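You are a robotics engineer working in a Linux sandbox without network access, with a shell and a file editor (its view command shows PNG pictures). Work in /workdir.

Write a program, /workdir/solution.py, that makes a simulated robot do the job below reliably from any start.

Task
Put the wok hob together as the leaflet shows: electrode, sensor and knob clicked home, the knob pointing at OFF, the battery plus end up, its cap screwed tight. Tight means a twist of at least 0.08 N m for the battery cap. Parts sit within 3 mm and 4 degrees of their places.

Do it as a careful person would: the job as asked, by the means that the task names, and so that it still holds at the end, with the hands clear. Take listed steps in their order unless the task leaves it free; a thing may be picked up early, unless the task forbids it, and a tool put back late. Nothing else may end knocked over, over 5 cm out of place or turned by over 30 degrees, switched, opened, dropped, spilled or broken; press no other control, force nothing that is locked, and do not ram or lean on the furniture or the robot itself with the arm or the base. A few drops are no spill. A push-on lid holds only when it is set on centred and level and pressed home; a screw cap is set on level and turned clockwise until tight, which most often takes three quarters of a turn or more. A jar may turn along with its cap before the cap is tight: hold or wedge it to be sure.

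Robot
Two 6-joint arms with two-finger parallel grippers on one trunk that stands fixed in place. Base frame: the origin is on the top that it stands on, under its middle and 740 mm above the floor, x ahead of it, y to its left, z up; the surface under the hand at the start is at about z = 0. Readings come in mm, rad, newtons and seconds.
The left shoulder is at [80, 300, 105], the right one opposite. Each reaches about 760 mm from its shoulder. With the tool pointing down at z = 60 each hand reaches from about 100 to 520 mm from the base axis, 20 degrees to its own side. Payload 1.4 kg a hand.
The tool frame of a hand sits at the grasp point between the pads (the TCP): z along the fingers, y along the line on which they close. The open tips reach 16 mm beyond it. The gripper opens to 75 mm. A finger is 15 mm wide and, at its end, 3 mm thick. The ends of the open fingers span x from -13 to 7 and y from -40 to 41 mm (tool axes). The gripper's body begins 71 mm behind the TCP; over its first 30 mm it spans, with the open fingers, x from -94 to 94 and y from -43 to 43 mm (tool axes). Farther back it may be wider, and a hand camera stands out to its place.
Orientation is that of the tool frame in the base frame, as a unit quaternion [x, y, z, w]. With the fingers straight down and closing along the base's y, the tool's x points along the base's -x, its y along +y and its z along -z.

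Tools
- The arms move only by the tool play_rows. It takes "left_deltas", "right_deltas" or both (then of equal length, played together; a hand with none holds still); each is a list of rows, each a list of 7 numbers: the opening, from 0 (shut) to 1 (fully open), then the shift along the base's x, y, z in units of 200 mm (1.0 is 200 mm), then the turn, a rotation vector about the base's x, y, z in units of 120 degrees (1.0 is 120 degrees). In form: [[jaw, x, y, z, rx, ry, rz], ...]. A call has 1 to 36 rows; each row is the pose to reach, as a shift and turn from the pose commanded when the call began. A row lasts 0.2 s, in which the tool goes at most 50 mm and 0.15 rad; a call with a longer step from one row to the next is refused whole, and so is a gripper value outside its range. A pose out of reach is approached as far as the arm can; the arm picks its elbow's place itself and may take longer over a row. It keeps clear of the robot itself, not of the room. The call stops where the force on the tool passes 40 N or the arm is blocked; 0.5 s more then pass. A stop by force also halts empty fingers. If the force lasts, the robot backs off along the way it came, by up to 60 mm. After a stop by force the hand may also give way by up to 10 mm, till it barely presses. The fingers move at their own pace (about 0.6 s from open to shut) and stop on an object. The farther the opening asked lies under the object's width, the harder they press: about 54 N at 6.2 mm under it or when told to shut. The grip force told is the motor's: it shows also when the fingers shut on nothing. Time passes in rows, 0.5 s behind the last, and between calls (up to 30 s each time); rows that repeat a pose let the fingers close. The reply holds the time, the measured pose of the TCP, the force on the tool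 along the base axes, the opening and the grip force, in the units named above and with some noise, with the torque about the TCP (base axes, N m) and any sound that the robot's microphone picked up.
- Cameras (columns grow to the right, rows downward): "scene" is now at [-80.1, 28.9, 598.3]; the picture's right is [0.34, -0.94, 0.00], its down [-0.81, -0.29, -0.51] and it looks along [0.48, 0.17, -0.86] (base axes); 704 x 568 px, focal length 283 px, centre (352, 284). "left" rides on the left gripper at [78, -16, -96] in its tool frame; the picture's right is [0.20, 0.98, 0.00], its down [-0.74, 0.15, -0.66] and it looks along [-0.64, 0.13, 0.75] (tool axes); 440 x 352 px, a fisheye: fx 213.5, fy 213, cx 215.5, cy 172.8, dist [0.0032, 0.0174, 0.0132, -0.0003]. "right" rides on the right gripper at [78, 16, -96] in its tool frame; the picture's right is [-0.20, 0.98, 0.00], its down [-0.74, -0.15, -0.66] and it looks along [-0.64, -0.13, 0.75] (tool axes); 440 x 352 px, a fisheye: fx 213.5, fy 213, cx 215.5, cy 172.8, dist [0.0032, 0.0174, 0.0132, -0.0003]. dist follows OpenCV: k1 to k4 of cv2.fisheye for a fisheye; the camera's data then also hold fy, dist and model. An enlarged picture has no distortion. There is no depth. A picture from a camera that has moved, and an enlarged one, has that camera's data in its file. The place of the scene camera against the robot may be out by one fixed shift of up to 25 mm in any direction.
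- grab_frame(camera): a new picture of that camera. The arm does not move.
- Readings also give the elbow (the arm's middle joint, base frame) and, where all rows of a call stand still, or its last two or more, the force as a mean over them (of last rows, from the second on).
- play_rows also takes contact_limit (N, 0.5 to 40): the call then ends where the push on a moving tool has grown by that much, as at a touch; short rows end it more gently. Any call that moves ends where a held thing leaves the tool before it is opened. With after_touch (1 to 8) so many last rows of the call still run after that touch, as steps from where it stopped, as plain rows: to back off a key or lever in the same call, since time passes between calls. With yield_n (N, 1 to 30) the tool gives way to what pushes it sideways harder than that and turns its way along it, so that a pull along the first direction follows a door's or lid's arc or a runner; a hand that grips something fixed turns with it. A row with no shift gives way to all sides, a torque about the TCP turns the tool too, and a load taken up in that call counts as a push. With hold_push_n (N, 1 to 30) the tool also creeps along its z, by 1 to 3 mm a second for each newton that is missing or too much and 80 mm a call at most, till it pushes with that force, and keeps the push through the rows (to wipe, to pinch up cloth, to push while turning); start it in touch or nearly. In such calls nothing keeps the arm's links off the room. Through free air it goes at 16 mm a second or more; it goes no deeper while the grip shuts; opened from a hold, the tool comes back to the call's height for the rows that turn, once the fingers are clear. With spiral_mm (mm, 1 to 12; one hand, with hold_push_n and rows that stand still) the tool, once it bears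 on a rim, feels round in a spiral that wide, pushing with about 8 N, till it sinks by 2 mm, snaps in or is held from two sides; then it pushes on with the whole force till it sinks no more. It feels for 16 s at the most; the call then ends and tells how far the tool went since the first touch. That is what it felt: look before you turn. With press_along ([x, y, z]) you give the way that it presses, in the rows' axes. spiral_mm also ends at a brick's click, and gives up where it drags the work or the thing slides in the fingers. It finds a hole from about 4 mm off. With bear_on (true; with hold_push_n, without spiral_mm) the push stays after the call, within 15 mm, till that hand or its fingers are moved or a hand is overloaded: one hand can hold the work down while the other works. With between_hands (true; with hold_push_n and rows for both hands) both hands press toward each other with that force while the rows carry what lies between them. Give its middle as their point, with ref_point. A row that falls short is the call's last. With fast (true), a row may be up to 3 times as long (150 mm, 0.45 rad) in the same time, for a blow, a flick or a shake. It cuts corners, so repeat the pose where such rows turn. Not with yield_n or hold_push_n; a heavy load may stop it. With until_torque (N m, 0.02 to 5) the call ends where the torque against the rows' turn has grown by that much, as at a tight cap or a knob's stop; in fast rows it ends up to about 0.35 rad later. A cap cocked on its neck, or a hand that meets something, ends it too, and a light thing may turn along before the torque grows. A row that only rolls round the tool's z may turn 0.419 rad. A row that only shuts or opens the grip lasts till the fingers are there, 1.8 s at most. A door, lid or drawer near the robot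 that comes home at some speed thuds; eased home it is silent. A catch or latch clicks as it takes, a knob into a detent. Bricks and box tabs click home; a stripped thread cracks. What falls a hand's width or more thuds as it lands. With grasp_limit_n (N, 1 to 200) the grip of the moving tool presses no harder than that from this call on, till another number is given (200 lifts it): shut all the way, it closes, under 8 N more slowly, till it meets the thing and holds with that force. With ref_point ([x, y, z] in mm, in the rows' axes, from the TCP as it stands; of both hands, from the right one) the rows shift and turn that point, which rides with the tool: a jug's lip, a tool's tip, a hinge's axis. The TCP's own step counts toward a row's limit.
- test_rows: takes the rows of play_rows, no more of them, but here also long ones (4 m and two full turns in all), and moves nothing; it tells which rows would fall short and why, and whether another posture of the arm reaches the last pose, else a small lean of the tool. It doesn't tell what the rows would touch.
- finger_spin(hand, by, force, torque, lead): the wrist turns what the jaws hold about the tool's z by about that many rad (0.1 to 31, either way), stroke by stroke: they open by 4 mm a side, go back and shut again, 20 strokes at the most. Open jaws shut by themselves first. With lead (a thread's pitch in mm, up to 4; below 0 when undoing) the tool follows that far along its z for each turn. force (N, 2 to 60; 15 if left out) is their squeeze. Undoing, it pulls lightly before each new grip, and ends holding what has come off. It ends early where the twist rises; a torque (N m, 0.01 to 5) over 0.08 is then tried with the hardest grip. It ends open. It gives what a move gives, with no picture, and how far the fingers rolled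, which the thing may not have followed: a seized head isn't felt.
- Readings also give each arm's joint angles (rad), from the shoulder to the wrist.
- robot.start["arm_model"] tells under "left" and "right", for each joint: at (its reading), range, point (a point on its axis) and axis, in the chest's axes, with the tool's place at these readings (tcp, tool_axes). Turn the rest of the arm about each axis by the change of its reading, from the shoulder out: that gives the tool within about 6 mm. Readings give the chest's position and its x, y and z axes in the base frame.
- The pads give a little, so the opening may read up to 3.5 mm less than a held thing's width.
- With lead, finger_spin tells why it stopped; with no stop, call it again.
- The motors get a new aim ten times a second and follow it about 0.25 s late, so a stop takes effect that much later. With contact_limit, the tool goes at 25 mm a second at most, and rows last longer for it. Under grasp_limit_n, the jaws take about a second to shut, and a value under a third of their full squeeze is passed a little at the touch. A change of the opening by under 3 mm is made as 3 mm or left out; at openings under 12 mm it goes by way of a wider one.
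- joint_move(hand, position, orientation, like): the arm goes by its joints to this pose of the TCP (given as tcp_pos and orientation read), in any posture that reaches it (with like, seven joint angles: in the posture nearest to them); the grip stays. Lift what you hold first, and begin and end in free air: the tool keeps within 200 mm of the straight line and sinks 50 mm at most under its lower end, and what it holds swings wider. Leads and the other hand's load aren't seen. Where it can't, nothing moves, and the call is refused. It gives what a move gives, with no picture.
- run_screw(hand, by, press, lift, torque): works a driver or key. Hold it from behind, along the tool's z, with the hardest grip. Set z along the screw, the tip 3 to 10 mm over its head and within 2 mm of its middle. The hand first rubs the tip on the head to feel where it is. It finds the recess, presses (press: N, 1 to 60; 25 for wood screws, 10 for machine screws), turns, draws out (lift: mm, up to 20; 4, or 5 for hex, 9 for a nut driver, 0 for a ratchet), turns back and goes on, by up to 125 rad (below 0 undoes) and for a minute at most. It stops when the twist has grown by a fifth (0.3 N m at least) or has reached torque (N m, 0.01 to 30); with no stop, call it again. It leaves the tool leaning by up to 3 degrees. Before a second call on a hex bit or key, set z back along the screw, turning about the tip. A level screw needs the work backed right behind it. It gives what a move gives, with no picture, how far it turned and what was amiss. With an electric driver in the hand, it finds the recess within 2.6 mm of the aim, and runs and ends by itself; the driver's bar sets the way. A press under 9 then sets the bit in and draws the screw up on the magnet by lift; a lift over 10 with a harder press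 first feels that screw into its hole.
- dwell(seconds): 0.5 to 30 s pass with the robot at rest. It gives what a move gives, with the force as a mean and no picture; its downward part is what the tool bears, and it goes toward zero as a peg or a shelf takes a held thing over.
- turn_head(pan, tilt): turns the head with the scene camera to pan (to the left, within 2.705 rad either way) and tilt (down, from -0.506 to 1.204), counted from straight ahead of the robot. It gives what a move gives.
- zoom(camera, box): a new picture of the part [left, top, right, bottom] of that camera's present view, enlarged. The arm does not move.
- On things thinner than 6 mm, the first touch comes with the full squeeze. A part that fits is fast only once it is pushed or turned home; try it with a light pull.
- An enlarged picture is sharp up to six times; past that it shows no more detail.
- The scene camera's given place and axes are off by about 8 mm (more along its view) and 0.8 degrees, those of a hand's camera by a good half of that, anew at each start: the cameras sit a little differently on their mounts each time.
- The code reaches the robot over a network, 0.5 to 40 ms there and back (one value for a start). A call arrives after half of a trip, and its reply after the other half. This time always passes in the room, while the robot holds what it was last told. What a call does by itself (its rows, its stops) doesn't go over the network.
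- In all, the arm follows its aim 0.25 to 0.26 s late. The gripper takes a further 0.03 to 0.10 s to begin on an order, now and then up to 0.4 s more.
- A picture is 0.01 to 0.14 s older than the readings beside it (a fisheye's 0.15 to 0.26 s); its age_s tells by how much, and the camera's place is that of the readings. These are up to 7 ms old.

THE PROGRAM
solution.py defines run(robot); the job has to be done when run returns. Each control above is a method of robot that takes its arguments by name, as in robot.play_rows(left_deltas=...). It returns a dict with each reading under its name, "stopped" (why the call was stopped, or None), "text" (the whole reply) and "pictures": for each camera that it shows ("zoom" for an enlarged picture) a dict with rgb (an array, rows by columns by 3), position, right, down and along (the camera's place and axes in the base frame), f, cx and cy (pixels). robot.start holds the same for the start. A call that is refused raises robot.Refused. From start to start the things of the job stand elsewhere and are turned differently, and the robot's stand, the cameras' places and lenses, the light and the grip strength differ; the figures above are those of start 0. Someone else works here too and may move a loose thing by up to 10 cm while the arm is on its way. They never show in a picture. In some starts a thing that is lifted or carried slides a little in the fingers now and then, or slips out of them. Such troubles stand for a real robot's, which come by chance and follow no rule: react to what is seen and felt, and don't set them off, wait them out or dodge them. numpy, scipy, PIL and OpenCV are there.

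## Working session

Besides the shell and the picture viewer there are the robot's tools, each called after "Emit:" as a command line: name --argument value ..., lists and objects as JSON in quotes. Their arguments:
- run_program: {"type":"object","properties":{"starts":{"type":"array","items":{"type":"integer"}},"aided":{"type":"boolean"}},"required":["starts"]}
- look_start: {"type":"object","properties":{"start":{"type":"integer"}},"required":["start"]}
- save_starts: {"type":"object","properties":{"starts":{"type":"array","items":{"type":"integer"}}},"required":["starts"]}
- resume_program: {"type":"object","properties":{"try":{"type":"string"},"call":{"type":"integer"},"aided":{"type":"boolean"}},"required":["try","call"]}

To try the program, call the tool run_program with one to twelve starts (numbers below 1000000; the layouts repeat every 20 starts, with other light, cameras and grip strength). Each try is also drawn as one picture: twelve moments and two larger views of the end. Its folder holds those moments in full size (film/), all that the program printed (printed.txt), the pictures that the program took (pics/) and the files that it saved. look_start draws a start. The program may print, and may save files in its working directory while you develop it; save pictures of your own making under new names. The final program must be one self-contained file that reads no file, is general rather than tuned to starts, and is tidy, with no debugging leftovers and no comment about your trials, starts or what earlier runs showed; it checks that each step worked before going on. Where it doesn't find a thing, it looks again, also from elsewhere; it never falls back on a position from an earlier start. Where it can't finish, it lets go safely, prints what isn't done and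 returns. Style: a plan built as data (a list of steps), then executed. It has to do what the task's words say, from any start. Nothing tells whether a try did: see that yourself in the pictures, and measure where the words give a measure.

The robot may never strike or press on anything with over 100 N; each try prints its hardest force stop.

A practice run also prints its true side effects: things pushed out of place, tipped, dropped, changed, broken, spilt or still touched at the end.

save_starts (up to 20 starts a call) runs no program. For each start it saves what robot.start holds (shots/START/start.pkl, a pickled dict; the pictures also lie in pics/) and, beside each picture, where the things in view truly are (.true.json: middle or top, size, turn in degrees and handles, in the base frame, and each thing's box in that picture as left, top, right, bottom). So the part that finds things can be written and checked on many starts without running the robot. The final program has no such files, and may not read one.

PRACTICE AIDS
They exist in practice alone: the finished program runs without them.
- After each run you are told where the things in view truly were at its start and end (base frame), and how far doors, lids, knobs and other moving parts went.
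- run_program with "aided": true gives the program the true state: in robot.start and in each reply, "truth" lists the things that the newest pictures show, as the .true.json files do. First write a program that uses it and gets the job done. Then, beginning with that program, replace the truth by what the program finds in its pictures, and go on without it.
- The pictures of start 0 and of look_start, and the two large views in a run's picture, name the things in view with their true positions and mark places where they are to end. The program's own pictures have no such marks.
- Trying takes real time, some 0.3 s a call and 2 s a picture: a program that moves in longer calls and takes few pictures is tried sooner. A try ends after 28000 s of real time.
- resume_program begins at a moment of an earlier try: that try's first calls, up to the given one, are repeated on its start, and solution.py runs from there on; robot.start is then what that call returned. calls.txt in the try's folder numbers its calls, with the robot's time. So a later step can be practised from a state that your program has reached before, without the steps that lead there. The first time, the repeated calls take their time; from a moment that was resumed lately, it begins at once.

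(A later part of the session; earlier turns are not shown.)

```bash
cd /workdir; cat src/e_cell.py
```

```text
# ---------------------------------------------------------------- the work cell: moving about and looking

class Link:
    """Passes calls to the robot and keeps its latest readings."""

    def __init__(self, robot):
        self.robot, self.reading = robot, robot.start

    def call(self, name, **arguments):
        try:
            reply = getattr(self.robot, name)(**arguments)
        except self.robot.Refused as refusal:
            raise Trouble(f'{name} was refused: {refusal}') from None
        if 'left_tcp_pos' in reply:
            self.reading = reply
        return reply


PARKED = np.array([-0.75, -0.25, 1.45, 1.2, np.pi / 2, 0])
POSTURE_NOISE = np.diag(np.repeat([0.35, 0.08 * DEG], 3) ** 2)


class Cell:
    """The two arms, the three cameras and what stands between them."""

    def __init__(self, robot):
        self.link = Link(robot)
        self.arms = {hand: Arm(self.link, hand, robot.start) for hand in ('left', 'right')}
        self.lenses = {name: View(picture, name) for name, picture in robot.start['pictures'].items()}
        self.parts = {}

    def other(self, arm):
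        return next(a for a in self.arms.values() if a is not arm)

    def things(self, but=()):
        return [(HOB + BOARD, WORLD)] + [(p.solids, p.T) for p in self.parts.values()
                                         if p.T is not None and p not in but]

    def feet(self):
        """What the robot stands on: the arms' plates and the foot of the head's mast."""
        return [([box((-38, 38), (-102, 102), (0, 20), 'black', pose(p=arm.foot)), tube(0, 62, 0, 20, 'black', (20, 0))],
                 arm.base()) for arm in self.arms.values()]

    @property
    def middle_line(self):
        return self.arms['left'].base()[1, 3]

    # ------------------------------------------------------------ free moves

    def room(self, arm, frames, points, things=None, enough=30.0, other=None):
        """The free room around the arm and the given points of its hand: to the things, and to the robot itself."""
        balls, hand = arm.balls(frames), place(frames[6], points)
        things = things or self.things([arm.load]) + [(KEEP_CLEAR, WORLD)]
        outer, radii = balls[:, 3:], arm.radii[3:]
        to_things = np.minimum(np.minimum(distance(things, hand, enough), hand[..., 2]).min(1),
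                               (np.minimum(distance(things, outer, enough + 50), outer[..., 2]) - radii).min(1))
        hand = place(frames[6], arm.hand_points(FULL_OPENING, False)[::2])
        other, posture = self.other(arm), other
        theirs = other.frames(other.q if posture is None else posture)
        mast = apply(arm.base(), np.linspace((20, 0, 20), (-120, 0, 560), 12))
        fixed = np.vstack([other.balls(theirs), mast, apply(theirs[6], other.hand_points(other.opening, False)[::4])])
        sizes = np.r_[other.radii, [50] * len(mast), [15] * (len(fixed) - len(mast) - len(other.radii))]

        def apart(a, a_size, b, b_size):
            square = (a * a).sum(-1)[..., :, None] + (b * b).sum(-1)[..., None, :] - 2 * a @ np.swapaxes(b, -1, -2)
            return (np.sqrt(np.abs(square)) - np.reshape(a_size, (-1, 1)) - b_size).min((-1, -2))

        to_robot = np.min([apart(hand, 0, balls[:, :13], arm.radii[:13]), apart(hand, 0, fixed, sizes),
                           apart(balls[:, 15:], arm.radii[15:], balls[:, :7], arm.radii[:7]),
                           apart(outer, radii, fixed, sizes)], 0)
        return to_things, to_robot

    def route(self, arm, goal, opening):
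        """Corners of a clear way to the joint angles goal, or None."""
        start, points = arm.q, arm.hand_points(opening, False)
        if arm.load is not None:
            points = np.vstack([points, apply(arm.load.in_hand, arm.load.points)])

        def room(q):
            return np.minimum(*self.room(arm, arm.frames(q), points))

        ends = np.array([start, goal])
        end_room, end_places = room(ends), place(arm.frames(ends)[6], points[::20])

        def clear(a, b):
            q = np.linspace(a, b, int(np.abs(b - a) @ [550, 550, 450, 250, 200, 130] / 25) + 2)
            away = norm(place(arm.frames(q)[6], points[::20])[:, None] - end_places, axis=-1).min(-1)
            return (room(q) > np.minimum(22, (end_room - 3 + 0.15 * away).min(1))).all()

        if clear(start, goal):
            return [goal]

        def raised(q):
            T = arm.frames(q)[6]
            outward = np.cross(unit((T[:3, 3] - apply(arm.base(), arm.foot)) * [1, 1, 0]), Z)
            found = [arm.joints(moved(T, Z * up, outward * lean * DEG))
                     for up, lean in ((40, 0), (40, 10), (90, 0), (90, 20), (160, 10), (160, 35))]
            return [[]] + [[r] for r in found if arm.slack(r) > 0.02 and clear(q, r)]

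        def length(way):
            return sum(np.abs(b - a) @ [1.3, 1.3, 1.1, 1, 1, 0.8] for a, b in zip(way, way[1:]))

        pairs = list(itertools.product(raised(start), raised(goal)))
        half = (start + goal) / 2
        middles = [[np.array([half[0], lift, elbow, 1.0, np.pi / 2, half[5]])]
                   for lift, elbow in ((0.0, 1.4), (-0.4, 1.8), (-0.2, 1.3))]
        middles += [[np.array([q[0], -0.2, 1.4, 1.0, np.pi / 2, q[5]]) for q in ends]]
        for group in ([[]], middles):
            for way in sorted(([start, *a, *m, *b, goal] for a, b in pairs for m in group), key=length)[:50]:
                if all(clear(a, b) for a, b in zip(way, way[1:])):
                    return way[1:]
        return None

    def travel(self, arm, goal, opening=None):
        """Takes the arm through free air to the joint angles goal."""
        way = self.route(arm, goal, max(arm.opening, opening or 0))
        if way is None:
            raise Trouble(f'the {arm.hand} arm has no clear way')
        if opening is not None:
            arm.jaw = opening
        arm.trim, arm.bias = np.eye(4), np.zeros(6)
        stop = arm.follow(way, pace=1.0 if arm.load is None else 0.8, rest=2)
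        if stop:
            raise Trouble(f'the {arm.hand} arm was stopped: {stop}')

    def park(self, arm):
        if np.abs(arm.q - PARKED).max() > 0.1:
            self.travel(arm, PARKED)

    # ------------------------------------------------------------ pictures

    def camera_pose(self, camera):
        return self.lenses[camera].T if camera == 'scene' else self.arms[camera].tool @ self.arms[camera].mount()

    def camera_doubt(self, camera):
        if camera == 'scene':
            return POSTURE_NOISE / 4
        arm = self.arms[camera]
        J = arm.camera_slopes(arm.q)[1]
        return 4 * (J @ arm.spread @ J.T + POSTURE_NOISE)

    def look(self, camera, points=None, margin=0.0):
        """A picture, enlarged around the points and margin mm more if any are given. None if they are out of view."""
        lens = self.lenses[camera]
        lens.T = self.camera_pose(camera)
        if points is None:
            picture = self.link.call('grab_frame', camera=camera)['pictures'][camera]
        else:
            points = np.reshape(points, (-1, 3))
            pixels = lens.pixels(points)
            if not lens.shows(pixels).any():
                return None
            low, high = np.maximum(pixels.min(0), 0), np.minimum(pixels.max(0), lens.size)
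            shape = lens.size / lens.size[0] if camera == 'scene' else np.ones(2)
            extra = 2 * margin * lens.focal[0] / norm(points.mean(0) - lens.T[:3, 3])
            widest = lens.size[0] if camera == 'scene' else 250
            size = shape * np.clip(((high - low + extra) / shape).max(), lens.size[0] / 6, widest)
            low = np.clip((low + high - size) / 2, 0, lens.size - size)
            picture = self.link.call('zoom', camera=camera, box=np.r_[low, low + size].tolist())['pictures']['zoom']
        view = View(picture, camera)
        view.T = lens.T
        view.robot = [thing for arm in self.arms.values() for thing in arm.bulk()]
        return view

    def landmarks(self, views, T, solids=HOB + BOARD):
        """Sights of the hob for views of one camera whose pose is T, nudged by the first six unknowns."""
        def blockers(view):
            return lambda x: [(s, inv(T @ nudge(x)) @ P) for s, P in view.robot + self.things()[1:]]

        return [Sight(view, solids, lambda x: inv(T @ nudge(x)), blockers(view)) for view in views]

    def find_camera(self, views, doubt):
        """Fits the pose of a camera to the hob in its views, searching as widely as the doubt asks."""
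        T, first = views[0].T, views[0]
        start = np.zeros(6)
        off = np.sqrt(np.trace(doubt[3:, 3:]) + np.trace(doubt[:3, :3]) / norm(T[:3, 3] - 72 * Z) ** 2)
        if off * first.focal[0] > 4:
            tries = []
            for roll in (0, -3 * DEG, 3 * DEG) if off > 2 * DEG else (0,):
                sight, = self.landmarks([first], T @ pose(rot(Z * roll)))
                trace = Trace(first, HOB, sight.place(start), sight.blockers(start))
                if len(trace.at) < 30:
                    continue
                middle = trace.at.mean(0)
                for shift in trace.slides(min(2.5 * off, 0.25) * first.focal[0], 2):
                    turn = T[:3, :3].T @ swing(first.rays(middle + shift), first.rays(middle)) + Z * roll
                    tries.append(fit_edges(self.landmarks([first], T), doubt, np.r_[0, 0, 0, turn], (14, 8, 4)))
            if tries:
                start = max(tries, key=lambda fit: fit.share).x
        return fit_edges(self.landmarks(views, T), doubt, start, (8, 4, 3))

    def take_bearings(self, arm, views):
        """Learns the arm's errors from views of the hob that its camera has just taken."""
        q, doubt = arm.q, self.camera_doubt(arm.hand)
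        fit = self.find_camera(views, doubt)
        note('bearings', arm.hand, fit.share, fit.counts, fit.x[:3], fit.x[3:] / DEG)  # dev
        if fit.share < 0.6 or sum(fit.counts) < 80:
            return False
        known = np.linalg.inv(fit.spread)
        alone = np.linalg.inv(known - 0.999 * np.linalg.inv(doubt))
        arm.fixes.append((q, views[0].T @ nudge(alone @ known @ fit.x), np.linalg.inv(alone + POSTURE_NOISE)))
        arm.learn()
        for view in views:
            view.T = view.T @ nudge(fit.x)
        return True

    # ------------------------------------------------------------ getting to know the place

    def raise_arms(self):
        """Lifts both hands from where they start and swings them out of the head camera's view."""
        for arm in self.arms.values():
            up = arm.ideal_joints(moved(arm.aim, (-10, 0, 150), -32 * DEG * Y))
            arm.follow([up, PARKED])

    def find_hob(self):
        """Finds the hob with the head camera, which fixes the world frame and that camera's true pose in it."""
        for pan in (0.15, 0.6, -0.35):
            self.link.call('turn_head', pan=pan, tilt=1.0)
            view = self.lenses['scene'] = View(self.link.call('grab_frame', camera='scene')['pictures']['scene'], 'scene')
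            view.robot, tries = [], []
            doubt = np.diag(np.repeat([25, 1.5 * DEG], 3) ** 2)
            for y, yaw in itertools.product(range(-150, 400, 130), (0, -8 * DEG, 8 * DEG)):
                hob = pose(rot(Z * yaw), (370, y, 0))
                trace = Trace(view, HOB, inv(view.told) @ hob, spacing=3)
                if len(trace.at) > 50:
                    at = view.pixels(apply(hob, 72 * Z)) + trace.slides(0.11 * view.focal[0])[0]
                    hob[:2, 3] = view.on_level(at, 72)[:2]
                    T = inv(hob) @ view.told
                    fit = fit_edges(self.landmarks([view], T, HOB), doubt, reaches=(10, 6, 3, 3))
                    tries.append((fit.share, T @ nudge(fit.x)))
            for _, view.T in sorted(tries, key=lambda t: -t[0])[:3]:
                views = [self.look('scene', HOB[0].corners, 15)]
                if views[0] is None:
                    continue
                views[0].robot = []
                fit = self.find_camera(views, doubt / 9)
                note('hob', fit.share, [round(t[0], 2) for t in tries])  # dev
                if fit.share < 0.75:
                    continue
                view.T = views[0].T = view.T @ nudge(fit.x)
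                stand = view.T @ inv(view.told)
                R = rot(Z * heading(stand[:3, 0]))
                for arm in self.arms.values():
                    arm.stand = pose(R, (view.T[:3, 3] - R @ view.told[:3, 3]) * [1, 1, 0])
                views += [self.look('scene', [(x, y, 0) for x in (-170, 170) for y in ys])
                          for ys in ((100, 420), (-420, -100))]
                fit = fit_edges(self.landmarks([v for v in views if v], view.T), doubt / 25, reaches=(6, 4, 3))
                view.T = view.T @ nudge(fit.x)
                note('scene', fit.shares, fit.x[:3], fit.x[3:] / DEG, inv(arm.stand)[:3, 3])  # dev
                return
        raise Trouble('the hob is not in sight')

    def viewpoints(self, arm, target, distances, heights, lowest):
        """Joint angles at which the hand's camera sees the target above its fingertips, with the hand in free air."""
        poses = []
        for far, height, side, roll in itertools.product(distances, heights, range(0, 360, 20), range(0, 360, 30)):
            R = rot(Z * side * DEG) @ rot(Y * (90 + height) * DEG) @ rot(Z * roll * DEG)
            poses.append(pose(R @ rot(-20 * DEG * X), target - far * R[:, 2]))
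        q = arm.joints(np.array(poses) @ inv(arm.mount()))
        q = q[arm.slack(q) > 0.1]
        frames, points = arm.frames(q), arm.hand_points(FULL_OPENING, False)
        free = np.minimum(*self.room(arm, frames, points, enough=45)) > 40
        return q[free & (place(frames[6], points)[..., 2].min(1) > lowest) & (frames[6][:, 2, 2] < -0.3)]

    def calibrate(self, arm):
        """Shows the hob to the hand's camera from the postures that tell most about the arm's errors."""
        options = self.viewpoints(arm, np.array([0, 0, 72.0]), (230, 290, 360), (30, 45, 60, 75), 150)
        noise = 4 * POSTURE_NOISE
        for _ in range(12):
            poses, J = arm.camera_slopes(options)
            gain = np.linalg.slogdet(J @ arm.spread @ np.swapaxes(J, 1, 2) + noise)[1]
            if not arm.fixes:
                gain = poses[:, 2, 3] / 30
            best = np.argmax(gain - 0.8 * norm(options - arm.q, axis=1))
            q, options = options[best], np.delete(options, best, 0)
            if self.route(arm, q, FULL_OPENING) is None:
                continue
            self.travel(arm, q)
            views = [self.look(arm.hand), self.look(arm.hand, HOB[0].corners)]
            self.take_bearings(arm, [v for v in views if v])
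            if len(arm.fixes) >= 7:
                note('errors', arm.errors[:3], arm.errors[3:18] / DEG, arm.errors[18:21], arm.errors[21:] / DEG)  # dev
                return
        raise Trouble(f'the {arm.hand} camera does not make out the hob')
```

```bash
cd /workdir; cat src/f_parts.py src/g_look.py src/h_plan.py src/y_dev.py
```

```text
# ---------------------------------------------------------------- the parts and the ways to hold them

PAD = np.array([-0.5, 0, 10.0])     # the middle of a fingertip's pad in the tool's frame
ANY_PITCH = np.arange(-180, 180, 7.5)
STEEP_PITCH = np.arange(-7.5, 40, 7.5)


@dataclass
class Grip:
    """Where the pads may take a part: on a band of its height, width apart, with their middle at one of the spots."""
    width: float
    band: tuple
    spots: list
    pitches: object = field(default_factory=lambda: ANY_PITCH)
    frames: tuple = (WORLD,)
    spare: float = 12.0
    cost: float = 0.0

    def holds(self):
        """The tool's poses in the part's frame, each with a cost that grows as the line of contact gets shorter."""
        for spot, pitch, back in itertools.product(self.spots, self.pitches, (0, 1.2, 2.4, 3.6)):
            T = pose(rot(Y * (180 - pitch) * DEG), spot) @ pose(p=-PAD - Z * back)
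            line = apply(inv(T), [(spot[0], spot[1], z) for z in np.arange(*self.band, 0.25)])
            sides = FINGER[0].planes[(np.abs(FINGER[0].planes[:, 1]) < 0.1) & (FINGER[0].planes[:, 2] > -0.9)]
            contact = 0.25 * np.clip(-(line @ sides[:, :3].T + sides[:, 3]).max(1) / 3, 0, 1).sum()
            if contact > 2.5:
                for frame in self.frames:
                    yield frame @ T, self, self.cost + 8 / contact


def turns(count, first=0.0):
    return [pose(rot(Z * (first + 2 * np.pi * i / count))) for i in range(count)]


def by_ends(length):
    """The grip of a lying pin by its two ends, good for pulling it out of a tight spot."""
    return Grip(length, (-3, 3), [(0, 0, 0)], np.arange(-30, 31, 15), (pose(rot(X * 90 * DEG), Z * length / 2),
                                                                     pose(rot(X * -90 * DEG), Z * length / 2)), cost=1.5)


@dataclass(eq=False)
class Part:
    name: str
    solids: list
    grips: list
    rests: tuple = (0, 90, 180)     # the tilts, in degrees, at which it may be put down
    symmetry: int = 24              # in how many turns about its axis it looks alike; 24 stands for round
    T: object = None
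    in_hand: object = None
    seated: bool = False

    def __post_init__(self):
        corners = np.vstack([s.skin(4) for s in self.solids])
        self.height, self.radius = corners[:, 2].max(), norm(corners[:, :2], axis=1).max()
        self.middle, self.reach = Z * self.height / 2, np.hypot(self.radius, self.height / 2)
        self.points = skin(self.solids, max(4, self.reach / 6))
        self.hull = corners[ConvexHull(corners).vertices]
        self.spins = np.array(turns(self.symmetry))
        poses, self.hold_grips, costs = zip(*(hold for grip in self.grips for hold in grip.holds()))
        self.holds, self.hold_costs = np.array(poses), np.array(costs)

    @property
    def round(self):
        return self.symmetry == 24

    @property
    def centre(self):
        return apply(self.T, self.middle)

    def resting(self, spot, tilt, yaw):
        """Its pose when it rests with its middle over the spot."""
        T = pose(rot(Z * yaw) @ rot(Y * tilt), spot) @ pose(p=-self.middle)
        return moved(T, Z * (spot[2] - apply(T, self.hull)[:, 2].min()))

    def tidy(self, T):
        """The same pose, with a round part's meaningless turn set so that its y axis lies level."""
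        if not self.round:
            return T
        return pose(rot(Z * heading(T[:3, 2])) @ rot(Y * np.arccos(np.clip(T[2, 2], -1, 1))), T[:3, 3])


def make_parts():
    def wall(radius, height):
        return [(0, radius, height), (0, -radius, height)]

    return [Part('electrode', ELECTRODE, [Grip(12.4, (9, 25), [(0, 0, 17.5), (0, 0, 19)]), by_ends(35)], (90,)),
            Part('sensor', SENSOR, [Grip(13, (9, 22), [(0, 0, 16.5), (0, 0, 18)]), by_ends(37)], (90,)),
            Part('burner head', BURNER_HEAD, [Grip(32, (24, 39.5), [(0, 0, 33)], np.arange(-45, 61, 7.5))], (0,)),
            Part('flame ring', FLAME_RING, [Grip(13.8, (0, 13.5), wall(41.2, 11.5), STEEP_PITCH, spare=9)], (0,)),
            Part('ring cover', RING_COVER, [Grip(20.8, (6.6, 13.8), wall(39.6, 11), STEEP_PITCH, spare=9)], (0,)),
            Part('crown', CROWN, [Grip(38, (10, 21.4), [(0, 0, 15.5)])]),
            Part('crown cover', CROWN_COVER, [Grip(42, (7, 14), [(0, 0, 10.5)])]),
            Part('collar', COLLAR, [Grip(47.4, (0.5, 8.3), [(0, 0, 7), (0, 0, 2)])]),
            Part('battery', BATTERY, [Grip(14, (0, 49), [(0, 0, 45), (0, 0, 48)]), by_ends(50.5)], (0, 90)),
            Part('knob', KNOB, [Grip(38, (0, 12), [(0, 0, 8)], frames=turns(24))], symmetry=1),
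            Part('battery cap', CAP, [Grip(30, (0, 23.5), [(0, 0, 14)])]),
            Part('wok stand', WOK_STAND, [Grip(6.3, (62, 73.5), [(50, 0, 64), (-50, 0, 64)], np.arange(-15, 61, 7.5),
                                               turns(1, 45 * DEG), 14)], (0,), 4)]


# ---------------------------------------------------------------- measuring parts

@dataclass
class Finding:
    """Where a part is, how sure that is, and the cameras' poses that go with it."""
    T: np.ndarray
    share: float
    count: int
    spread: np.ndarray
    cameras: dict


def measure(cell, part, views, T, doubt, reach):
    """Fits a part, about T give or take doubt (mm, degrees), together with the cameras, to the views."""
    names = sorted({view.camera for view in views})
    prior = block_diag(np.diag((np.array(doubt) * np.repeat([1, DEG], 3)) ** 2), *map(cell.camera_doubt, names))
    about = pose(p=apply(T, part.middle))
    others = cell.things([part])

    def at(x):
        return about @ nudge(x) @ inv(about) @ T

    def eye(view, x):
        return view.T @ nudge(x[6 + 6 * names.index(view.camera):])

    def sight(view, solids, where, weight):
        def blockers(x):
            C = inv(eye(view, x))
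            return [(s, C @ P) for s, P in others + [(part.solids, at(x))] if s is not solids] + [
                (s, inv(view.T) @ P) for s, P in view.robot]

        return Sight(view, solids, lambda x: inv(eye(view, x)) @ where(x), blockers, weight,
                     view.focal[0] / norm(about[:3, 3] - view.T[:3, 3]))

    fixed = [(HOB, WORLD)] + [(p.solids, p.T) for p in cell.parts.values() if p.seated and p is not part]
    sights = [sight(view, part.solids, at, 1.0) for view in views]
    sights += [sight(view, solids, lambda x, P=P: P, 0.5) for view in views for solids, P in fixed]
    fit = fit_edges(sights, prior, reaches=np.geomspace(reach, 0.3, 3 + int(np.log2(reach))))
    counts = fit.counts[:len(views)]
    found = Finding(at(fit.x), np.dot(fit.shares[:len(views)], counts) / max(sum(counts), 1), sum(counts),
                    fit.spread[:6, :6], {view.camera: eye(view, fit.x) for view in views})
    note('measure', part.name, [v.id for v in views], np.array(fit.shares[:len(views)]), counts, 'x', fit.x[:3], fit.x[3:6] / DEG, 'sd', np.sqrt(np.diag(fit.spread)[:3]), 'cam', fit.x[6:9], 'hob', np.array(fit.shares[len(views)::len(fixed)]))  # dev
    for v in views: _LOG['views'][v.id].update(fitT=found.cameras[v.camera], fit=(part.name, found.T))  # dev
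    return found


# ---------------------------------------------------------------- choosing arm, hold and stopovers

LIFT = 30.0         # how far over a thing the hand arrives and leaves
STOPOVER_COST = 6.0


@dataclass
class Carry:
    """One arm takes a part with one hold and brings it from the pose source to the pose target."""
    arm: Arm
    hold: np.ndarray
    grip: Grip
    source: np.ndarray
    target: np.ndarray
    final: bool


def way_out(tool):
    """The direction nearest to upward in which open fingers leave what lies between them."""
    return unit(Z - tool[..., 2:3, 1] * tool[..., :3, 1])


class Stop:
    """A pose of a part, with what it costs an arm to take it or leave it there with each of its holds."""

    def __init__(self, cell, part, T, rise=LIFT, effort=0.0):
        self.cell, self.part, self.T, self.rise = cell, part, T, rise
        self.arms = list(cell.arms.values())
        self.tools = T @ part.spins @ part.holds[:, None]
        self.table = np.full((2,) + self.tools.shape[:2], np.inf)
        self.checked = np.zeros(self.table.shape, bool)
        for arm, table in zip(self.arms, self.table):
            bulges = [(-94, 45, -66), (-94, -45, -66), (-90, 0, -53), *apply(arm.told_mount, CAMERA_CASE.corners)]
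            heights = place(self.tools, bulges + [(5, 0, 15.7), (-6.5, 0, 15.7)])[..., 2]
            fit = (heights[..., :-2].min(-1) > 4) & (heights[..., -2:].min(-1) > 0.5) & (self.tools[..., 2, 2] < 0.1)
            tools = self.tools[fit]
            q = arm.joints(tools)
            slack = np.minimum(arm.slack(q), arm.slack(arm.joints(self.raised(tools, rise))) + 0.04)
            lever = norm((tools[:, :3, 3] - arm.frames(q)[3][:, :3, 3])[:, :2], axis=1)
            cost = 0.1 / np.maximum(slack, 0.01) + 0.15 * q[:, 5] ** 2 + (0.2 + effort) * (lever / 100) ** 2
            table[fit] = np.where(slack > 0.06, cost, np.inf)

    @staticmethod
    def raised(tools, by):
        tools = tools.copy()
        tools[..., :3, 3] += by * way_out(tools)
        return tools

    @property
    def costs(self):
        return self.table.min(2)

    def confirm(self, hand, hold, onward):
        """Tells whether the hold's best entry has been checked for collisions; if not, checks the most promising ones."""
        if self.checked[hand, hold, self.table[hand, hold].argmin()]:
            return True
        arm, table = self.arms[hand], self.table[hand]
        grip = self.part.hold_grips[hold]
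        alike = np.array([g is grip for g in self.part.hold_grips])[:, None]
        promise = np.where(alike & ~self.checked[hand], table + onward[hand][:, None], np.inf)
        promise[hold, table[hold].argmin()] = 0
        entries = np.unravel_index(np.argsort(promise, None)[:min(40, np.isfinite(promise).sum())], table.shape)
        self.checked[hand][entries] = True
        table[entries] += self.crowding(arm, self.tools[entries], grip)
        return False

    def crowding(self, arm, tools, grip):
        """A cost for how near the hand comes to other things at these poses and on its way out."""
        cell, part = self.cell, self.part
        points = arm.hand_points(grip.width + grip.spare, True)
        tips = points[:, 2] > -15
        things = cell.things([part]) + [(part.solids, self.T), (KEEP_CLEAR, WORLD)]
        cost = np.zeros(len(tools))
        for rise in (0, 6, 14, self.rise):
            left = np.flatnonzero(np.isfinite(cost))
            if not len(left):
                break
            at = self.raised(tools[left], rise)
            ends = place(at, points[tips])
            rooms = [(np.minimum(distance(things, ends, 5), ends[..., 2]).min(1), 0.6, 2.5)]
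            if rise in (0, self.rise):
                hand, body = cell.room(arm, arm.frames(arm.joints(at)), points[~tips], things, other=PARKED)
                rooms += [(hand, 4, 12), (body, 16, 35)]
            cost[left] = np.maximum(cost[left], sum(
                np.where(room > least, 1.5 * np.clip((ample - room) / (ample - least), 0, 1) ** 2, np.inf)
                for room, least, ample in rooms))
        return cost


def free_spots(cell, part):
    """Places to put a part down for a while, with room all round: on the table, the board and the hob's case."""
    spots = [(x, y, 0) for x in (-200, -235) for y in range(-400, 401, 25)]
    spots += [(x, y, 12) for x in range(-125, 51, 25) for y in range(-350, 351, 25)] + [(-105, 0, 72)]
    spots = np.array(spots, float)
    ring = np.array([T[:3, 0] for T in turns(12)]) * (part.reach + 8)
    things = cell.things([part]) + [(KEEP_CLEAR, WORLD)] + cell.feet()
    under = spots[:, None] + ring - Z
    borne = (np.minimum(distance(things[:1], under, 5), under[..., 2]) < 0).all(1)
    room = np.zeros(len(spots))
    free = borne
    for extra in range(-int(part.reach), 50, 6):
        around = spots[:, None] + np.array([T[:3, 0] for T in turns(36)]) * (part.reach + extra)
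        free = free & (np.minimum(distance(things, around + 7 * Z, 6), distance(things, around + 18 * Z, 6)) > 4).all(1)
        room[free] = extra
    kept = []
    for i in np.argsort(np.abs(spots[:, 1] - cell.middle_line) / 100 - room):
        if room[i] > 8 and all(norm(spots[i] - other) > 110 for other in kept):
            kept.append(spots[i])
    return kept


def cheapest_carry(part, stops):
    """The first carry of the cheapest way from stops[0] to stops[1], by way of any of the others, and its cost."""
    while True:
        costs = np.array([stop.costs for stop in stops])
        # onward[k]: the cost of finishing from each hold with at most k stopovers; hence[k]: the same from each stop.
        onward, hence = [costs[1] + part.hold_costs], []
        for _ in range(3 if len(stops) > 2 else 0):
            hence.append((costs + onward[-1]).min((1, 2)) + np.r_[np.inf, np.inf, [STOPOVER_COST] * (len(stops) - 2)])
            onward.append(np.minimum(onward[0], (costs + hence[-1][:, None, None]).min(0) + part.hold_costs))
        total = (costs[0] + onward[-1]).min()
        if not np.isfinite(total):
            return None, total
        here, legs, sure = 0, [], True
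        for k in reversed(range(len(onward))):
            hand, hold = np.unravel_index((costs[here] + onward[k]).argmin(), onward[k].shape)
            there = 1 if onward[0][hand, hold] <= onward[k][hand, hold] else (costs[:, hand, hold] + hence[k - 1]).argmin()
            sure &= stops[here].confirm(hand, hold, onward[k]) & stops[there].confirm(hand, hold, costs[here] + part.hold_costs)
            legs.append((hand, hold, there))
            here = there
            if there == 1:
                break
        if sure:
            hand, hold, there = legs[0]
            source, target = (s.T @ part.spins[s.table[hand, hold].argmin()] for s in (stops[0], stops[there]))
            note(part.name, 'cost', total, [('LR'[a], round(np.arctan2(-part.holds[h][2, 0], -part.holds[h][2, 2]) / DEG), part.hold_grips[h].width, round(float(part.hold_costs[h]), 1), stops[t].T[:3, 3].round().tolist() if t > 1 else '') for a, h, t in legs])  # dev
            return Carry(stops[0].arms[hand], part.holds[hold], part.hold_grips[hold], source, target, there == 1), total


def plan_carry(cell, part, seat, rise, effort):
    """The next carry that brings a part toward its seat."""
    stops = [Stop(cell, part, part.T), Stop(cell, part, seat, rise, effort)]
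    carry, cost = cheapest_carry(part, stops)
    if cost > STOPOVER_COST + 6:
        for spot, tilt in itertools.product(free_spots(cell, part), part.rests):
            if tilt == part.rests[0] or part.T[2, 2] < np.cos((tilt - 40) * DEG):
                count = 8 if tilt == 90 else max(1, 12 // part.symmetry)
                stops += [Stop(cell, part, part.resting(spot, tilt * DEG, 2 * np.pi * i / (8 if tilt == 90 else 12)))
                          for i in range(count)]
        carry, cost = cheapest_carry(part, stops)
    if carry is None:
        raise Trouble(f'no hold brings the {part.name} to its seat')
    return carry


import time as _time, pickle as _pickle
_T0=_time.time(); _LOG=dict(calls=[],views=[],notes=[]); _CELL=[]
def note(*a):
    with np.printoptions(precision=2,suppress=True,linewidth=250):
        s=' '.join(f'{x:.2f}' if isinstance(x,(float,np.floating)) else str(x) for x in a)
    s=f"[{_time.time()-_T0:.0f}s c{len(_LOG['calls'])} v{len(_LOG['views'])}] "+s
    _LOG['notes'].append(s)
    if _CELL: open('notes.txt','a').write(s+'\n')
    else: print(s)
def _hook():
    call,look,init=Link.call,Cell.look,Cell.__init__
    def call2(self,name,**kw):
        t=_time.time(); r=call(self,name,**kw)
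        _LOG['calls'].append(dict(name=name,kw=kw,wall=_time.time()-t,r={k:v for k,v in r.items() if k!='pictures'}))
        if r.get('pictures'): self.lastpic=list(r['pictures'].values())[-1]
        if r.get('truth'): self.truth={**getattr(self,'truth',{}),**{t['name']:t for t in r['truth']}}
        extra=[l for l in r['text'].split('\n') if not l.startswith(('time','left_','right_','left joints','right joints','chest','head')) and 'times; it has' not in l and l!='taken' and l.strip()]
        if extra or r.get('stopped'): note('   >',name,r.get('stopped'),extra)
        return r
    def look2(self,camera,*a,**kw):
        v=look(self,camera,*a,**kw)
        if v is not None:
            p=dict(self.link.lastpic); p['rgb']=cv2.imencode('.png',np.asarray(p['rgb']))[1]
            v.id=len(_LOG['views'])
            _LOG['views'].append(dict(pic=p,cam=camera,T=v.T.copy(),call=len(_LOG['calls']),tag=getattr(self,'tag',''),parts={k:None if x.T is None else x.T.copy() for k,x in self.parts.items()},
              arms={h:dict(q=x.q,tool=x.tool,opening=x.opening,errors=x.errors.copy(),stand=x.stand,mount=x.mount(),load=x.load and (x.load.name,x.load.in_hand.copy())) for h,x in self.arms.items()}))
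        return v
    def init2(self,robot):
        init(self,robot)
        if type(robot).__name__=='Robot': _CELL.append(self)
        _LOG['start']=robot.start; self.link.truth={t['name']:t for t in robot.start.get('truth') or []}
    Link.call,Cell.look,Cell.__init__=call2,look2,init2
_hook()
_NAMES={'spark electrode':'electrode','flame sensor':'sensor','burner head':'burner head','flame ring':'flame ring','ring cover':'ring cover','inner flame crown':'crown','inner flame cover':'crown cover','knob collar':'collar','hob battery':'battery','hob knob':'knob','battery cap':'battery cap','wok stand':'wok stand'}
def _true(name):
    tr=_CELL[0].link.truth if _CELL else {}
    k=[k for k,v in _NAMES.items() if v==name][0]
    if k not in tr: return None
    W=np.array([372,[t for t in _LOG['start']['truth'] if t['name']=='flame ring'][0]['centre'][1]+338,0.])
    return np.array(tr[k]['centre'])-W,tr[k]['yaw'],tr[k]['tilt'],tr[k]['foot_top_z']
def _save():
    if _CELL: _LOG['fixes']={h:a.fixes for h,a in _CELL[0].arms.items()}
    note('wall in calls',sum(c['wall'] for c in _LOG['calls']),'cpu',_time.process_time())
    _pickle.dump(_LOG,open('log.pkl','wb'))
```

```bash
cd /workdir; cat dev/e7.py dev/e8.py dev/off.py dev/lib.py dev/mk.sh dev/sh.py dev/sub.py lay.py
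```

```text
SEATS={'electrode':((*WHITE_SOCKET,79),9,.5),'sensor':((*BRASS_SOCKET,79),9,.5),'burner head':((*BURNER,78),14,0),'flame ring':((*BURNER,97),5,0),'ring cover':((*BURNER,104.4),7,0),'crown':((*BURNER,108),10,0),'crown cover':((*BURNER,123),7,0),'collar':((*SPINDLE,72),22,0),'battery':((*WELL,44),39,0),'knob':((*SPINDLE,81),13,.5),'battery cap':((*WELL,72),11,0),'wok stand':((*BURNER,72),6,0)}
RISE={'flame ring':40,'ring cover':35,'wok stand':85,'battery cap':40}
def from_truth(c,p):
    t=_true(p.name)
    if t is None: return
    v=c.look('scene',t[0],p.reach+10); t=_true(p.name); best=None
    for yaw in (0,90,180,270) if t[2]>3 or p.name=='knob' else (0,):
        if p.name=='knob' and t[2]<3 and yaw!=90: continue
        T=pose(rot(Z*(t[1]+yaw)*DEG)@rot(Y*t[2]*DEG),t[0])@pose(p=-p.middle)
        f=measure(c,p,[v],T,[1,1,.5]+([30]*3 if t[2]>3 else [.3,.3,5]),3)
        if best is None or f.share>best.share: best=f
    p.T=p.tidy(best.T)
def trim(c,a,f): a.trim=f.cameras[a.hand]@inv(c.camera_pose(a.hand))@a.trim
def pick(c,p,k):
    a=k.arm; c.park(c.other(a)); tool=k.source@k.hold
    c.travel(a,a.joints(moved(tool,LIFT*way_out(tool))),k.grip.width+k.grip.spare)
    c.tag='pre'; f=measure(c,p,[c.look(a.hand,p.centre,p.reach+8)],k.source,[2,2,1,1,1,3],4); trim(c,a,f); p.T=f.T; note('true',_true(p.name),p.centre)
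    if f.share<.5: return False
    tool=p.T@k.hold
    a.settle(moved(tool,12*way_out(tool)),within=(1,2)); a.settle(tool,within=(.6,.8))
    a.grip(0); p.in_hand=inv(a.tool)@p.T; p.in_hand[1,3]=inv(k.hold)[1,3]; note('grip',a.opening,a.read('grasp_force'),a.read('force')); a.load=p
    a.steer(moved(tool,LIFT*Z),rest=3); note('lifted',a.opening,a.read('force'),gap(a.tool,moved(tool,LIFT*Z))*[1,1,1,57,57,57])
    inhand(c,a,p); return True
def inhand(c,a,p,more=()):
    p.T=a.tool@p.in_hand; c.tag='held'; pts=np.vstack([apply(p.T,p.hull),*more])
    f=measure(c,p,[v for v in (c.look(a.hand,pts,8),c.look('scene',pts,15)) if v],p.T,[2,2,2,4,4,4],3); trim(c,a,f)
    p.T=f.T; p.in_hand=inv(a.tool)@p.T; note('true',_true(p.name),p.centre,np.arccos(p.T[2,2])/DEG)
def aligned(p,a,target):
    if not p.round: return target
    now=a.tool@p.in_hand
    return pose(rot(swing(now[:3,2],target[:3,2]))@now[:3,:3],target[:3,3])
def put(c,p,k,depth,rise):
    a=k.arm; target=k.target
    c.travel(a,a.joints(moved(target,Z*rise)@k.hold))
    target=aligned(p,a,target); a.settle(moved(target,Z*max(depth+5,rise-15)),p.in_hand,(1,2))
    inhand(c,a,p,[apply(target,p.hull)]); target=aligned(p,a,target)
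    a.settle(moved(target,Z*(depth+3)),p.in_hand,(.35,1.5))
    h=depth+3
    while h>-8:
        h-=1.5 if h>depth-4 else 2.5; goal=moved(target,Z*h); a.steer(goal@inv(p.in_hand),rest=1); miss=gap(a.tool@p.in_hand,goal)
        note('  h',h,h-miss[2],miss[:2],miss[3:]/DEG,a.read('force'))
        if miss[2]<-6: break
        a.correct(.5*miss*[1,1,0,.5,.5,.5],goal[:3,3])
    h=h-miss[2]
    if k.final and SEATS[p.name][2]:
        for F in (4,8,12,16,20,24,28):
            a.steer(moved(target,Z*(h-2))@inv(p.in_hand),-F*Z,rest=3); miss=gap(target,a.tool@p.in_hand)
            note('  F',F,miss[:3],miss[3:]/DEG,a.read('force'),a.read('ft_torque'))
            h=miss[2]
            if 'click' in c.link.reading['text'] or (F>=8 and h>depth-2): break
        a.steer(moved(target,Z*h)@inv(p.in_hand),rest=1)
    inhand(c,a,p)
    tool=a.tool; a.steer(tool); a.grip(k.grip.width+k.grip.spare); a.load=None; a.bias*=0
    a.steer(moved(tool,Z*LIFT)); c.tag='put'
    f=measure(c,p,[v for v in (c.look(a.hand,p.centre,p.reach+8),c.look('scene',p.centre,p.reach+15)) if v],p.T,[2,2,2,4,4,4],3)
    p.T=p.tidy(f.T); p.seated=k.final; note('PUT',p.name,gap(target,f.T)*[1,1,1,57,57,57],'true',_true(p.name))
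def run(robot):
    c=Cell(robot)
    try:
        c.raise_arms(); c.find_hob()
        c.parts={p.name:p for p in make_parts()}
        for p in c.parts.values(): from_truth(c,p)
        for a in c.arms.values():
            c.calibrate(a); c.park(a)
        for n,(s,d,e) in SEATS.items():
            p=c.parts[n]; rise=RISE.get(n,d+20)
            for _ in range(3):
              try:
                k=plan_carry(c,p,pose(p=s),rise,e)
                if not pick(c,p,k): c.park(k.arm); from_truth(c,p); continue
                put(c,p,k,d if k.final else 0,rise if k.final else LIFT)
                if k.final: break
              except Trouble as x:
                note('TROUBLE',x)
                if any(a.load for a in c.arms.values()): return
                break
    finally: _save()
def run(robot):
    c=Cell(robot)
    try:
        c.raise_arms(); a=c.arms['right']; out=[]
        a.follow([a.ideal_joints(pose(rot(Y*180*DEG),a.foot+(250,0,110)))])
        for z in (25,60):
          for th in (-45,-30,-15,0,15):
            for ph in (-120,-90,-60,-30,0,30,60,90,120):
                if z==60 and ph%60: continue
                Ts=[pose(rot(Z*ph*DEG)@rot(Y*(180-th)*DEG),a.foot+(r,0,z)) for r in range(200,70,-6)]
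                q=a.ideal_joints(np.array(Ts)); ok=np.cumprod(a.slack(q)>.02)>0
                Ts=[T for T,o in zip(Ts,ok) if o]
                if len(Ts)<3: continue
                rows=[[.7,*gap(a.aim,T)/np.repeat([200,120*DEG],3)] for T in Ts]
                r=robot.test_rows(right_deltas=np.array(rows).tolist()); out.append((z,th,ph,Ts,{k:v for k,v in r.items() if k not in('pictures','truth')}))
        _LOG['out']=out
    finally: _save()
from lib import *
import json
NAMES={'spark electrode':'electrode','flame sensor':'sensor','burner head':'burner head','flame ring':'flame ring','ring cover':'ring cover','inner flame crown':'crown','inner flame cover':'crown cover','knob collar':'collar','hob battery':'battery','hob knob':'knob','battery cap':'battery cap','wok stand':'wok stand'}
class Fake: pass
def cell(k,parts):
    r=Fake(); r.start=pickle.load(open(f'/workdir/shots/{k}/start.pkl','rb')); c=Cell(r)
    tr={t['name']:t for f in glob.glob(f'/workdir/shots/{k}/pics/*.true.json') for t in json.load(open(f))['things']}
    W=np.array([372,tr['flame ring']['centre'][1]+338,0.])
    for a in c.arms.values(): a.stand=pose(p=-W)
    c.parts={p.name:p for p in parts}
    for n,m in NAMES.items():
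        t=tr[n]; p=c.parts[m]; yaw=t['yaw']+(90*np.random.randint(4) if t['tilt']>60 and t['foot_top_z'][0]<8 else 0)
        p.T=p.tidy(pose(rot(Z*yaw*DEG)@rot(Y*t['tilt']*DEG),np.array(t['centre'])-W)@pose(p=-p.middle)); p.t=t
        if t['tilt']==90: p.T[2,3]=(12 if t['foot_top_z'][0]>8 else 0)+p.radius
    return c
SEATS={'electrode':((*WHITE_SOCKET,79),9,.5),'sensor':((*BRASS_SOCKET,79),9,.5),'burner head':((*BURNER,78),14,0),'flame ring':((*BURNER,97),21,0),'ring cover':((*BURNER,104),14,0),'crown':((*BURNER,108),10,0),'crown cover':((*BURNER,123),7,0),'collar':((*SPINDLE,72),22,0),'battery':((*WELL,44),39,0),'knob':((*SPINDLE,81),13,.5),'battery cap':((*WELL,72),22,0),'wok stand':((*BURNER,72),67,0)}
if __name__=='__main__':
    import sys
    t=time.time(); parts=make_parts(); print(time.time()-t,[len(p.holds) for p in parts])
    out=[]
    def note(*a): out.append(a)
    import lib; lib.note=note
    for k in map(int,sys.argv[1:]):
        c=cell(k,parts); print('start',k,-c.middle_line)
        for n,(s,d,e) in SEATS.items():
            t=time.time(); out.clear()
            try: plan_carry(c,c.parts[n],pose(p=s),d+20,e)
            except Trouble as x: print('   !!',x,c.parts[n].centre,c.parts[n].T[:3,2])
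            if out: print('  ',n,'%.1f'%out[-1][2],out[-1][3],'%.1fs'%(time.time()-t))
            c.parts[n].T=pose(p=s)
import glob,os,pickle,time
for _f in sorted(glob.glob('/workdir/src/[a-y]_*.py')): exec(compile(open(_f).read(),_f,'exec'))
from mont import mont
np.set_printoptions(precision=2,suppress=True,linewidth=200)
def load(pat): return pickle.load(open(sorted(glob.glob(f'/workdir/runs/{pat}/log.pkl'))[-1],'rb'))
def overlay(view,things,up=1,crop=None,blockers=(),col=(0,255,0)):
    im=cv2.resize(view.rgb.astype(np.uint8),None,fx=up,fy=up,interpolation=cv2.INTER_CUBIC)
    C=inv(view.T); al=[(s,C@T) for s,T in list(things)+list(blockers)]
    for s,T in things:
        t=Trace(view,s,C@T,al,spacing=4)
        if not len(t.at): continue
        ok=t.support(C@T)
        for (u,v),o in zip((t.at+.5)*up-.5,ok):
            u,v=int(round(u)),int(round(v)); im[v:v+1+(up>1),u:u+1+(up>1)]=col if o else (255,0,255)
    if crop is not None: im=im[int(crop[1]*up):int(crop[3]*up),int(crop[0]*up):int(crop[2]*up)]
    return im
def getview(L,i):
    d=L['views'][i]; p=dict(d['pic']); p['rgb']=cv2.imdecode(p['rgb'],1); v=View(p,d['cam']); v.T=d['T'].copy(); v.d=d; v.id=i; return v
def img(L,i): return cv2.imdecode(L['views'][i]['pic']['rgb'],1)
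def upright(v,im=None):
    im=v.rgb.astype(np.uint8) if im is None else im
    c=v.T[:3,3]+150*v.rays(v.size/2); d=v.pixels(c+Z)-v.pixels(c); a=np.degrees(np.arctan2(d[0],-d[1])); h,w=im.shape[:2]
    return cv2.warpAffine(im,cv2.getRotationMatrix2D((w/2,h/2),a,1),(w,h))
def ortho(v,o,ex,ey,xr,yr,s=5,step=10):
    xs=np.arange(xr[0],xr[1],1/s); ys=np.arange(yr[1],yr[0],-1/s)
    P=o+xs[None,:,None]*ex+ys[:,None,None]*ey
    im=sample(v.rgb,v.pixels(P)); im=(255*(im/255)**.7).astype(np.uint8); g=im.copy()
    for x in range(int(np.ceil(xr[0]/step))*step,xr[1],step): cv2.line(g,(int((x-xr[0])*s),0),(int((x-xr[0])*s),9999),(0,255,255),1)
    for y in range(int(np.ceil(yr[0]/step))*step,yr[1],step): cv2.line(g,(0,int((yr[1]-y)*s)),(9999,int((yr[1]-y)*s)),(0,255,255),1)
    im=cv2.addWeighted(im,.75,g,.25,0)
    for x in range(int(np.ceil(xr[0]/step))*step,xr[1],step): cv2.putText(im,str(x),(int((x-xr[0])*s)+1,10),0,.33,(255,255,0))
    for y in range(int(np.ceil(yr[0]/step))*step,yr[1],step): cv2.putText(im,str(y),(0,int((yr[1]-y)*s)-1),0,.33,(255,255,0))
    return im
_P={}
def parts():
    if not _P: _P.update({p.name:p for p in make_parts()})
    return _P
def show(L,ids,size=400,cols=4,gamma=.7,over=True,up=True):
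    ims=[]
    for i in ids:
        v=getview(L,i); th=[]
        if 'fit' in v.d and over: v.T=v.d['fitT']; th=[(parts()[v.d['fit'][0]].solids,v.d['fit'][1]),(HOB,WORLD)]
        im=overlay(v,th); im=(255*(im/255)**gamma).astype(np.uint8)
        if v.camera!='scene' and up and v.bend is None: im=upright(v,im)
        if v.camera=='scene': im=im[:,68:636]
        im=cv2.resize(im,(size,size*im.shape[0]//im.shape[1]),interpolation=cv2.INTER_AREA); cv2.putText(im,str(i),(2,14),0,.5,(255,255,0)); ims.append(im)
    mont(ims,cols=cols)
#!/bin/bash
cat /workdir/src/[a-y]_*.py $1 > /workdir/solution.py
from lib import *
import sys
show(load(sys.argv[1]),eval(sys.argv[2]),*map(eval,sys.argv[3:]))
def sub(f,a,b,n=1):
    f='/workdir/src/'+f if '/' not in f else f
    s=open(f).read(); assert a in s,(f,a); open(f,'w').write(s.replace(a,b,n))
def between(f,a,b,new):
    f='/workdir/src/'+f if '/' not in f else f
    s=open(f).read(); i=s.index(a); j=s.index(b,i+1) if b else len(s); open(f,'w').write(s[:i]+new+s[j:])
import json,pickle,glob
import numpy as np
names=['wok hob case','wok hob work board','burner head','flame ring','ring cover','inner flame crown','inner flame cover','wok stand','knob collar','hob battery','spark electrode','flame sensor','hob knob','battery cap']
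T={}
for s in range(20):
    d={}
    for f in glob.glob(f'shots/{s}/pics/*.true.json'):
        for t in json.load(open(f))['things']: d[t['name']]=t
    T[s]=d
if __name__=='__main__':
  for n in names:
    print(n)
    print('; '.join(f"{s}:{[int(x) for x in T[s][n]['centre']]} {T[s][n]['yaw']:.0f} t{T[s][n]['tilt']}".replace(', ',',') for s in range(20) if n in T[s]))
    print(set(tuple(T[s][n]['size']) for s in range(20) if n in T[s]))
  for s in range(20):
    st=pickle.load(open(f'shots/{s}/start.pkl','rb'))
    print(s,[ (k,[int(x) for x in v['centre']]) for k,v in T[s].items() if k not in names], st['head pan, tilt'], st['left_tcp_pos'])
```

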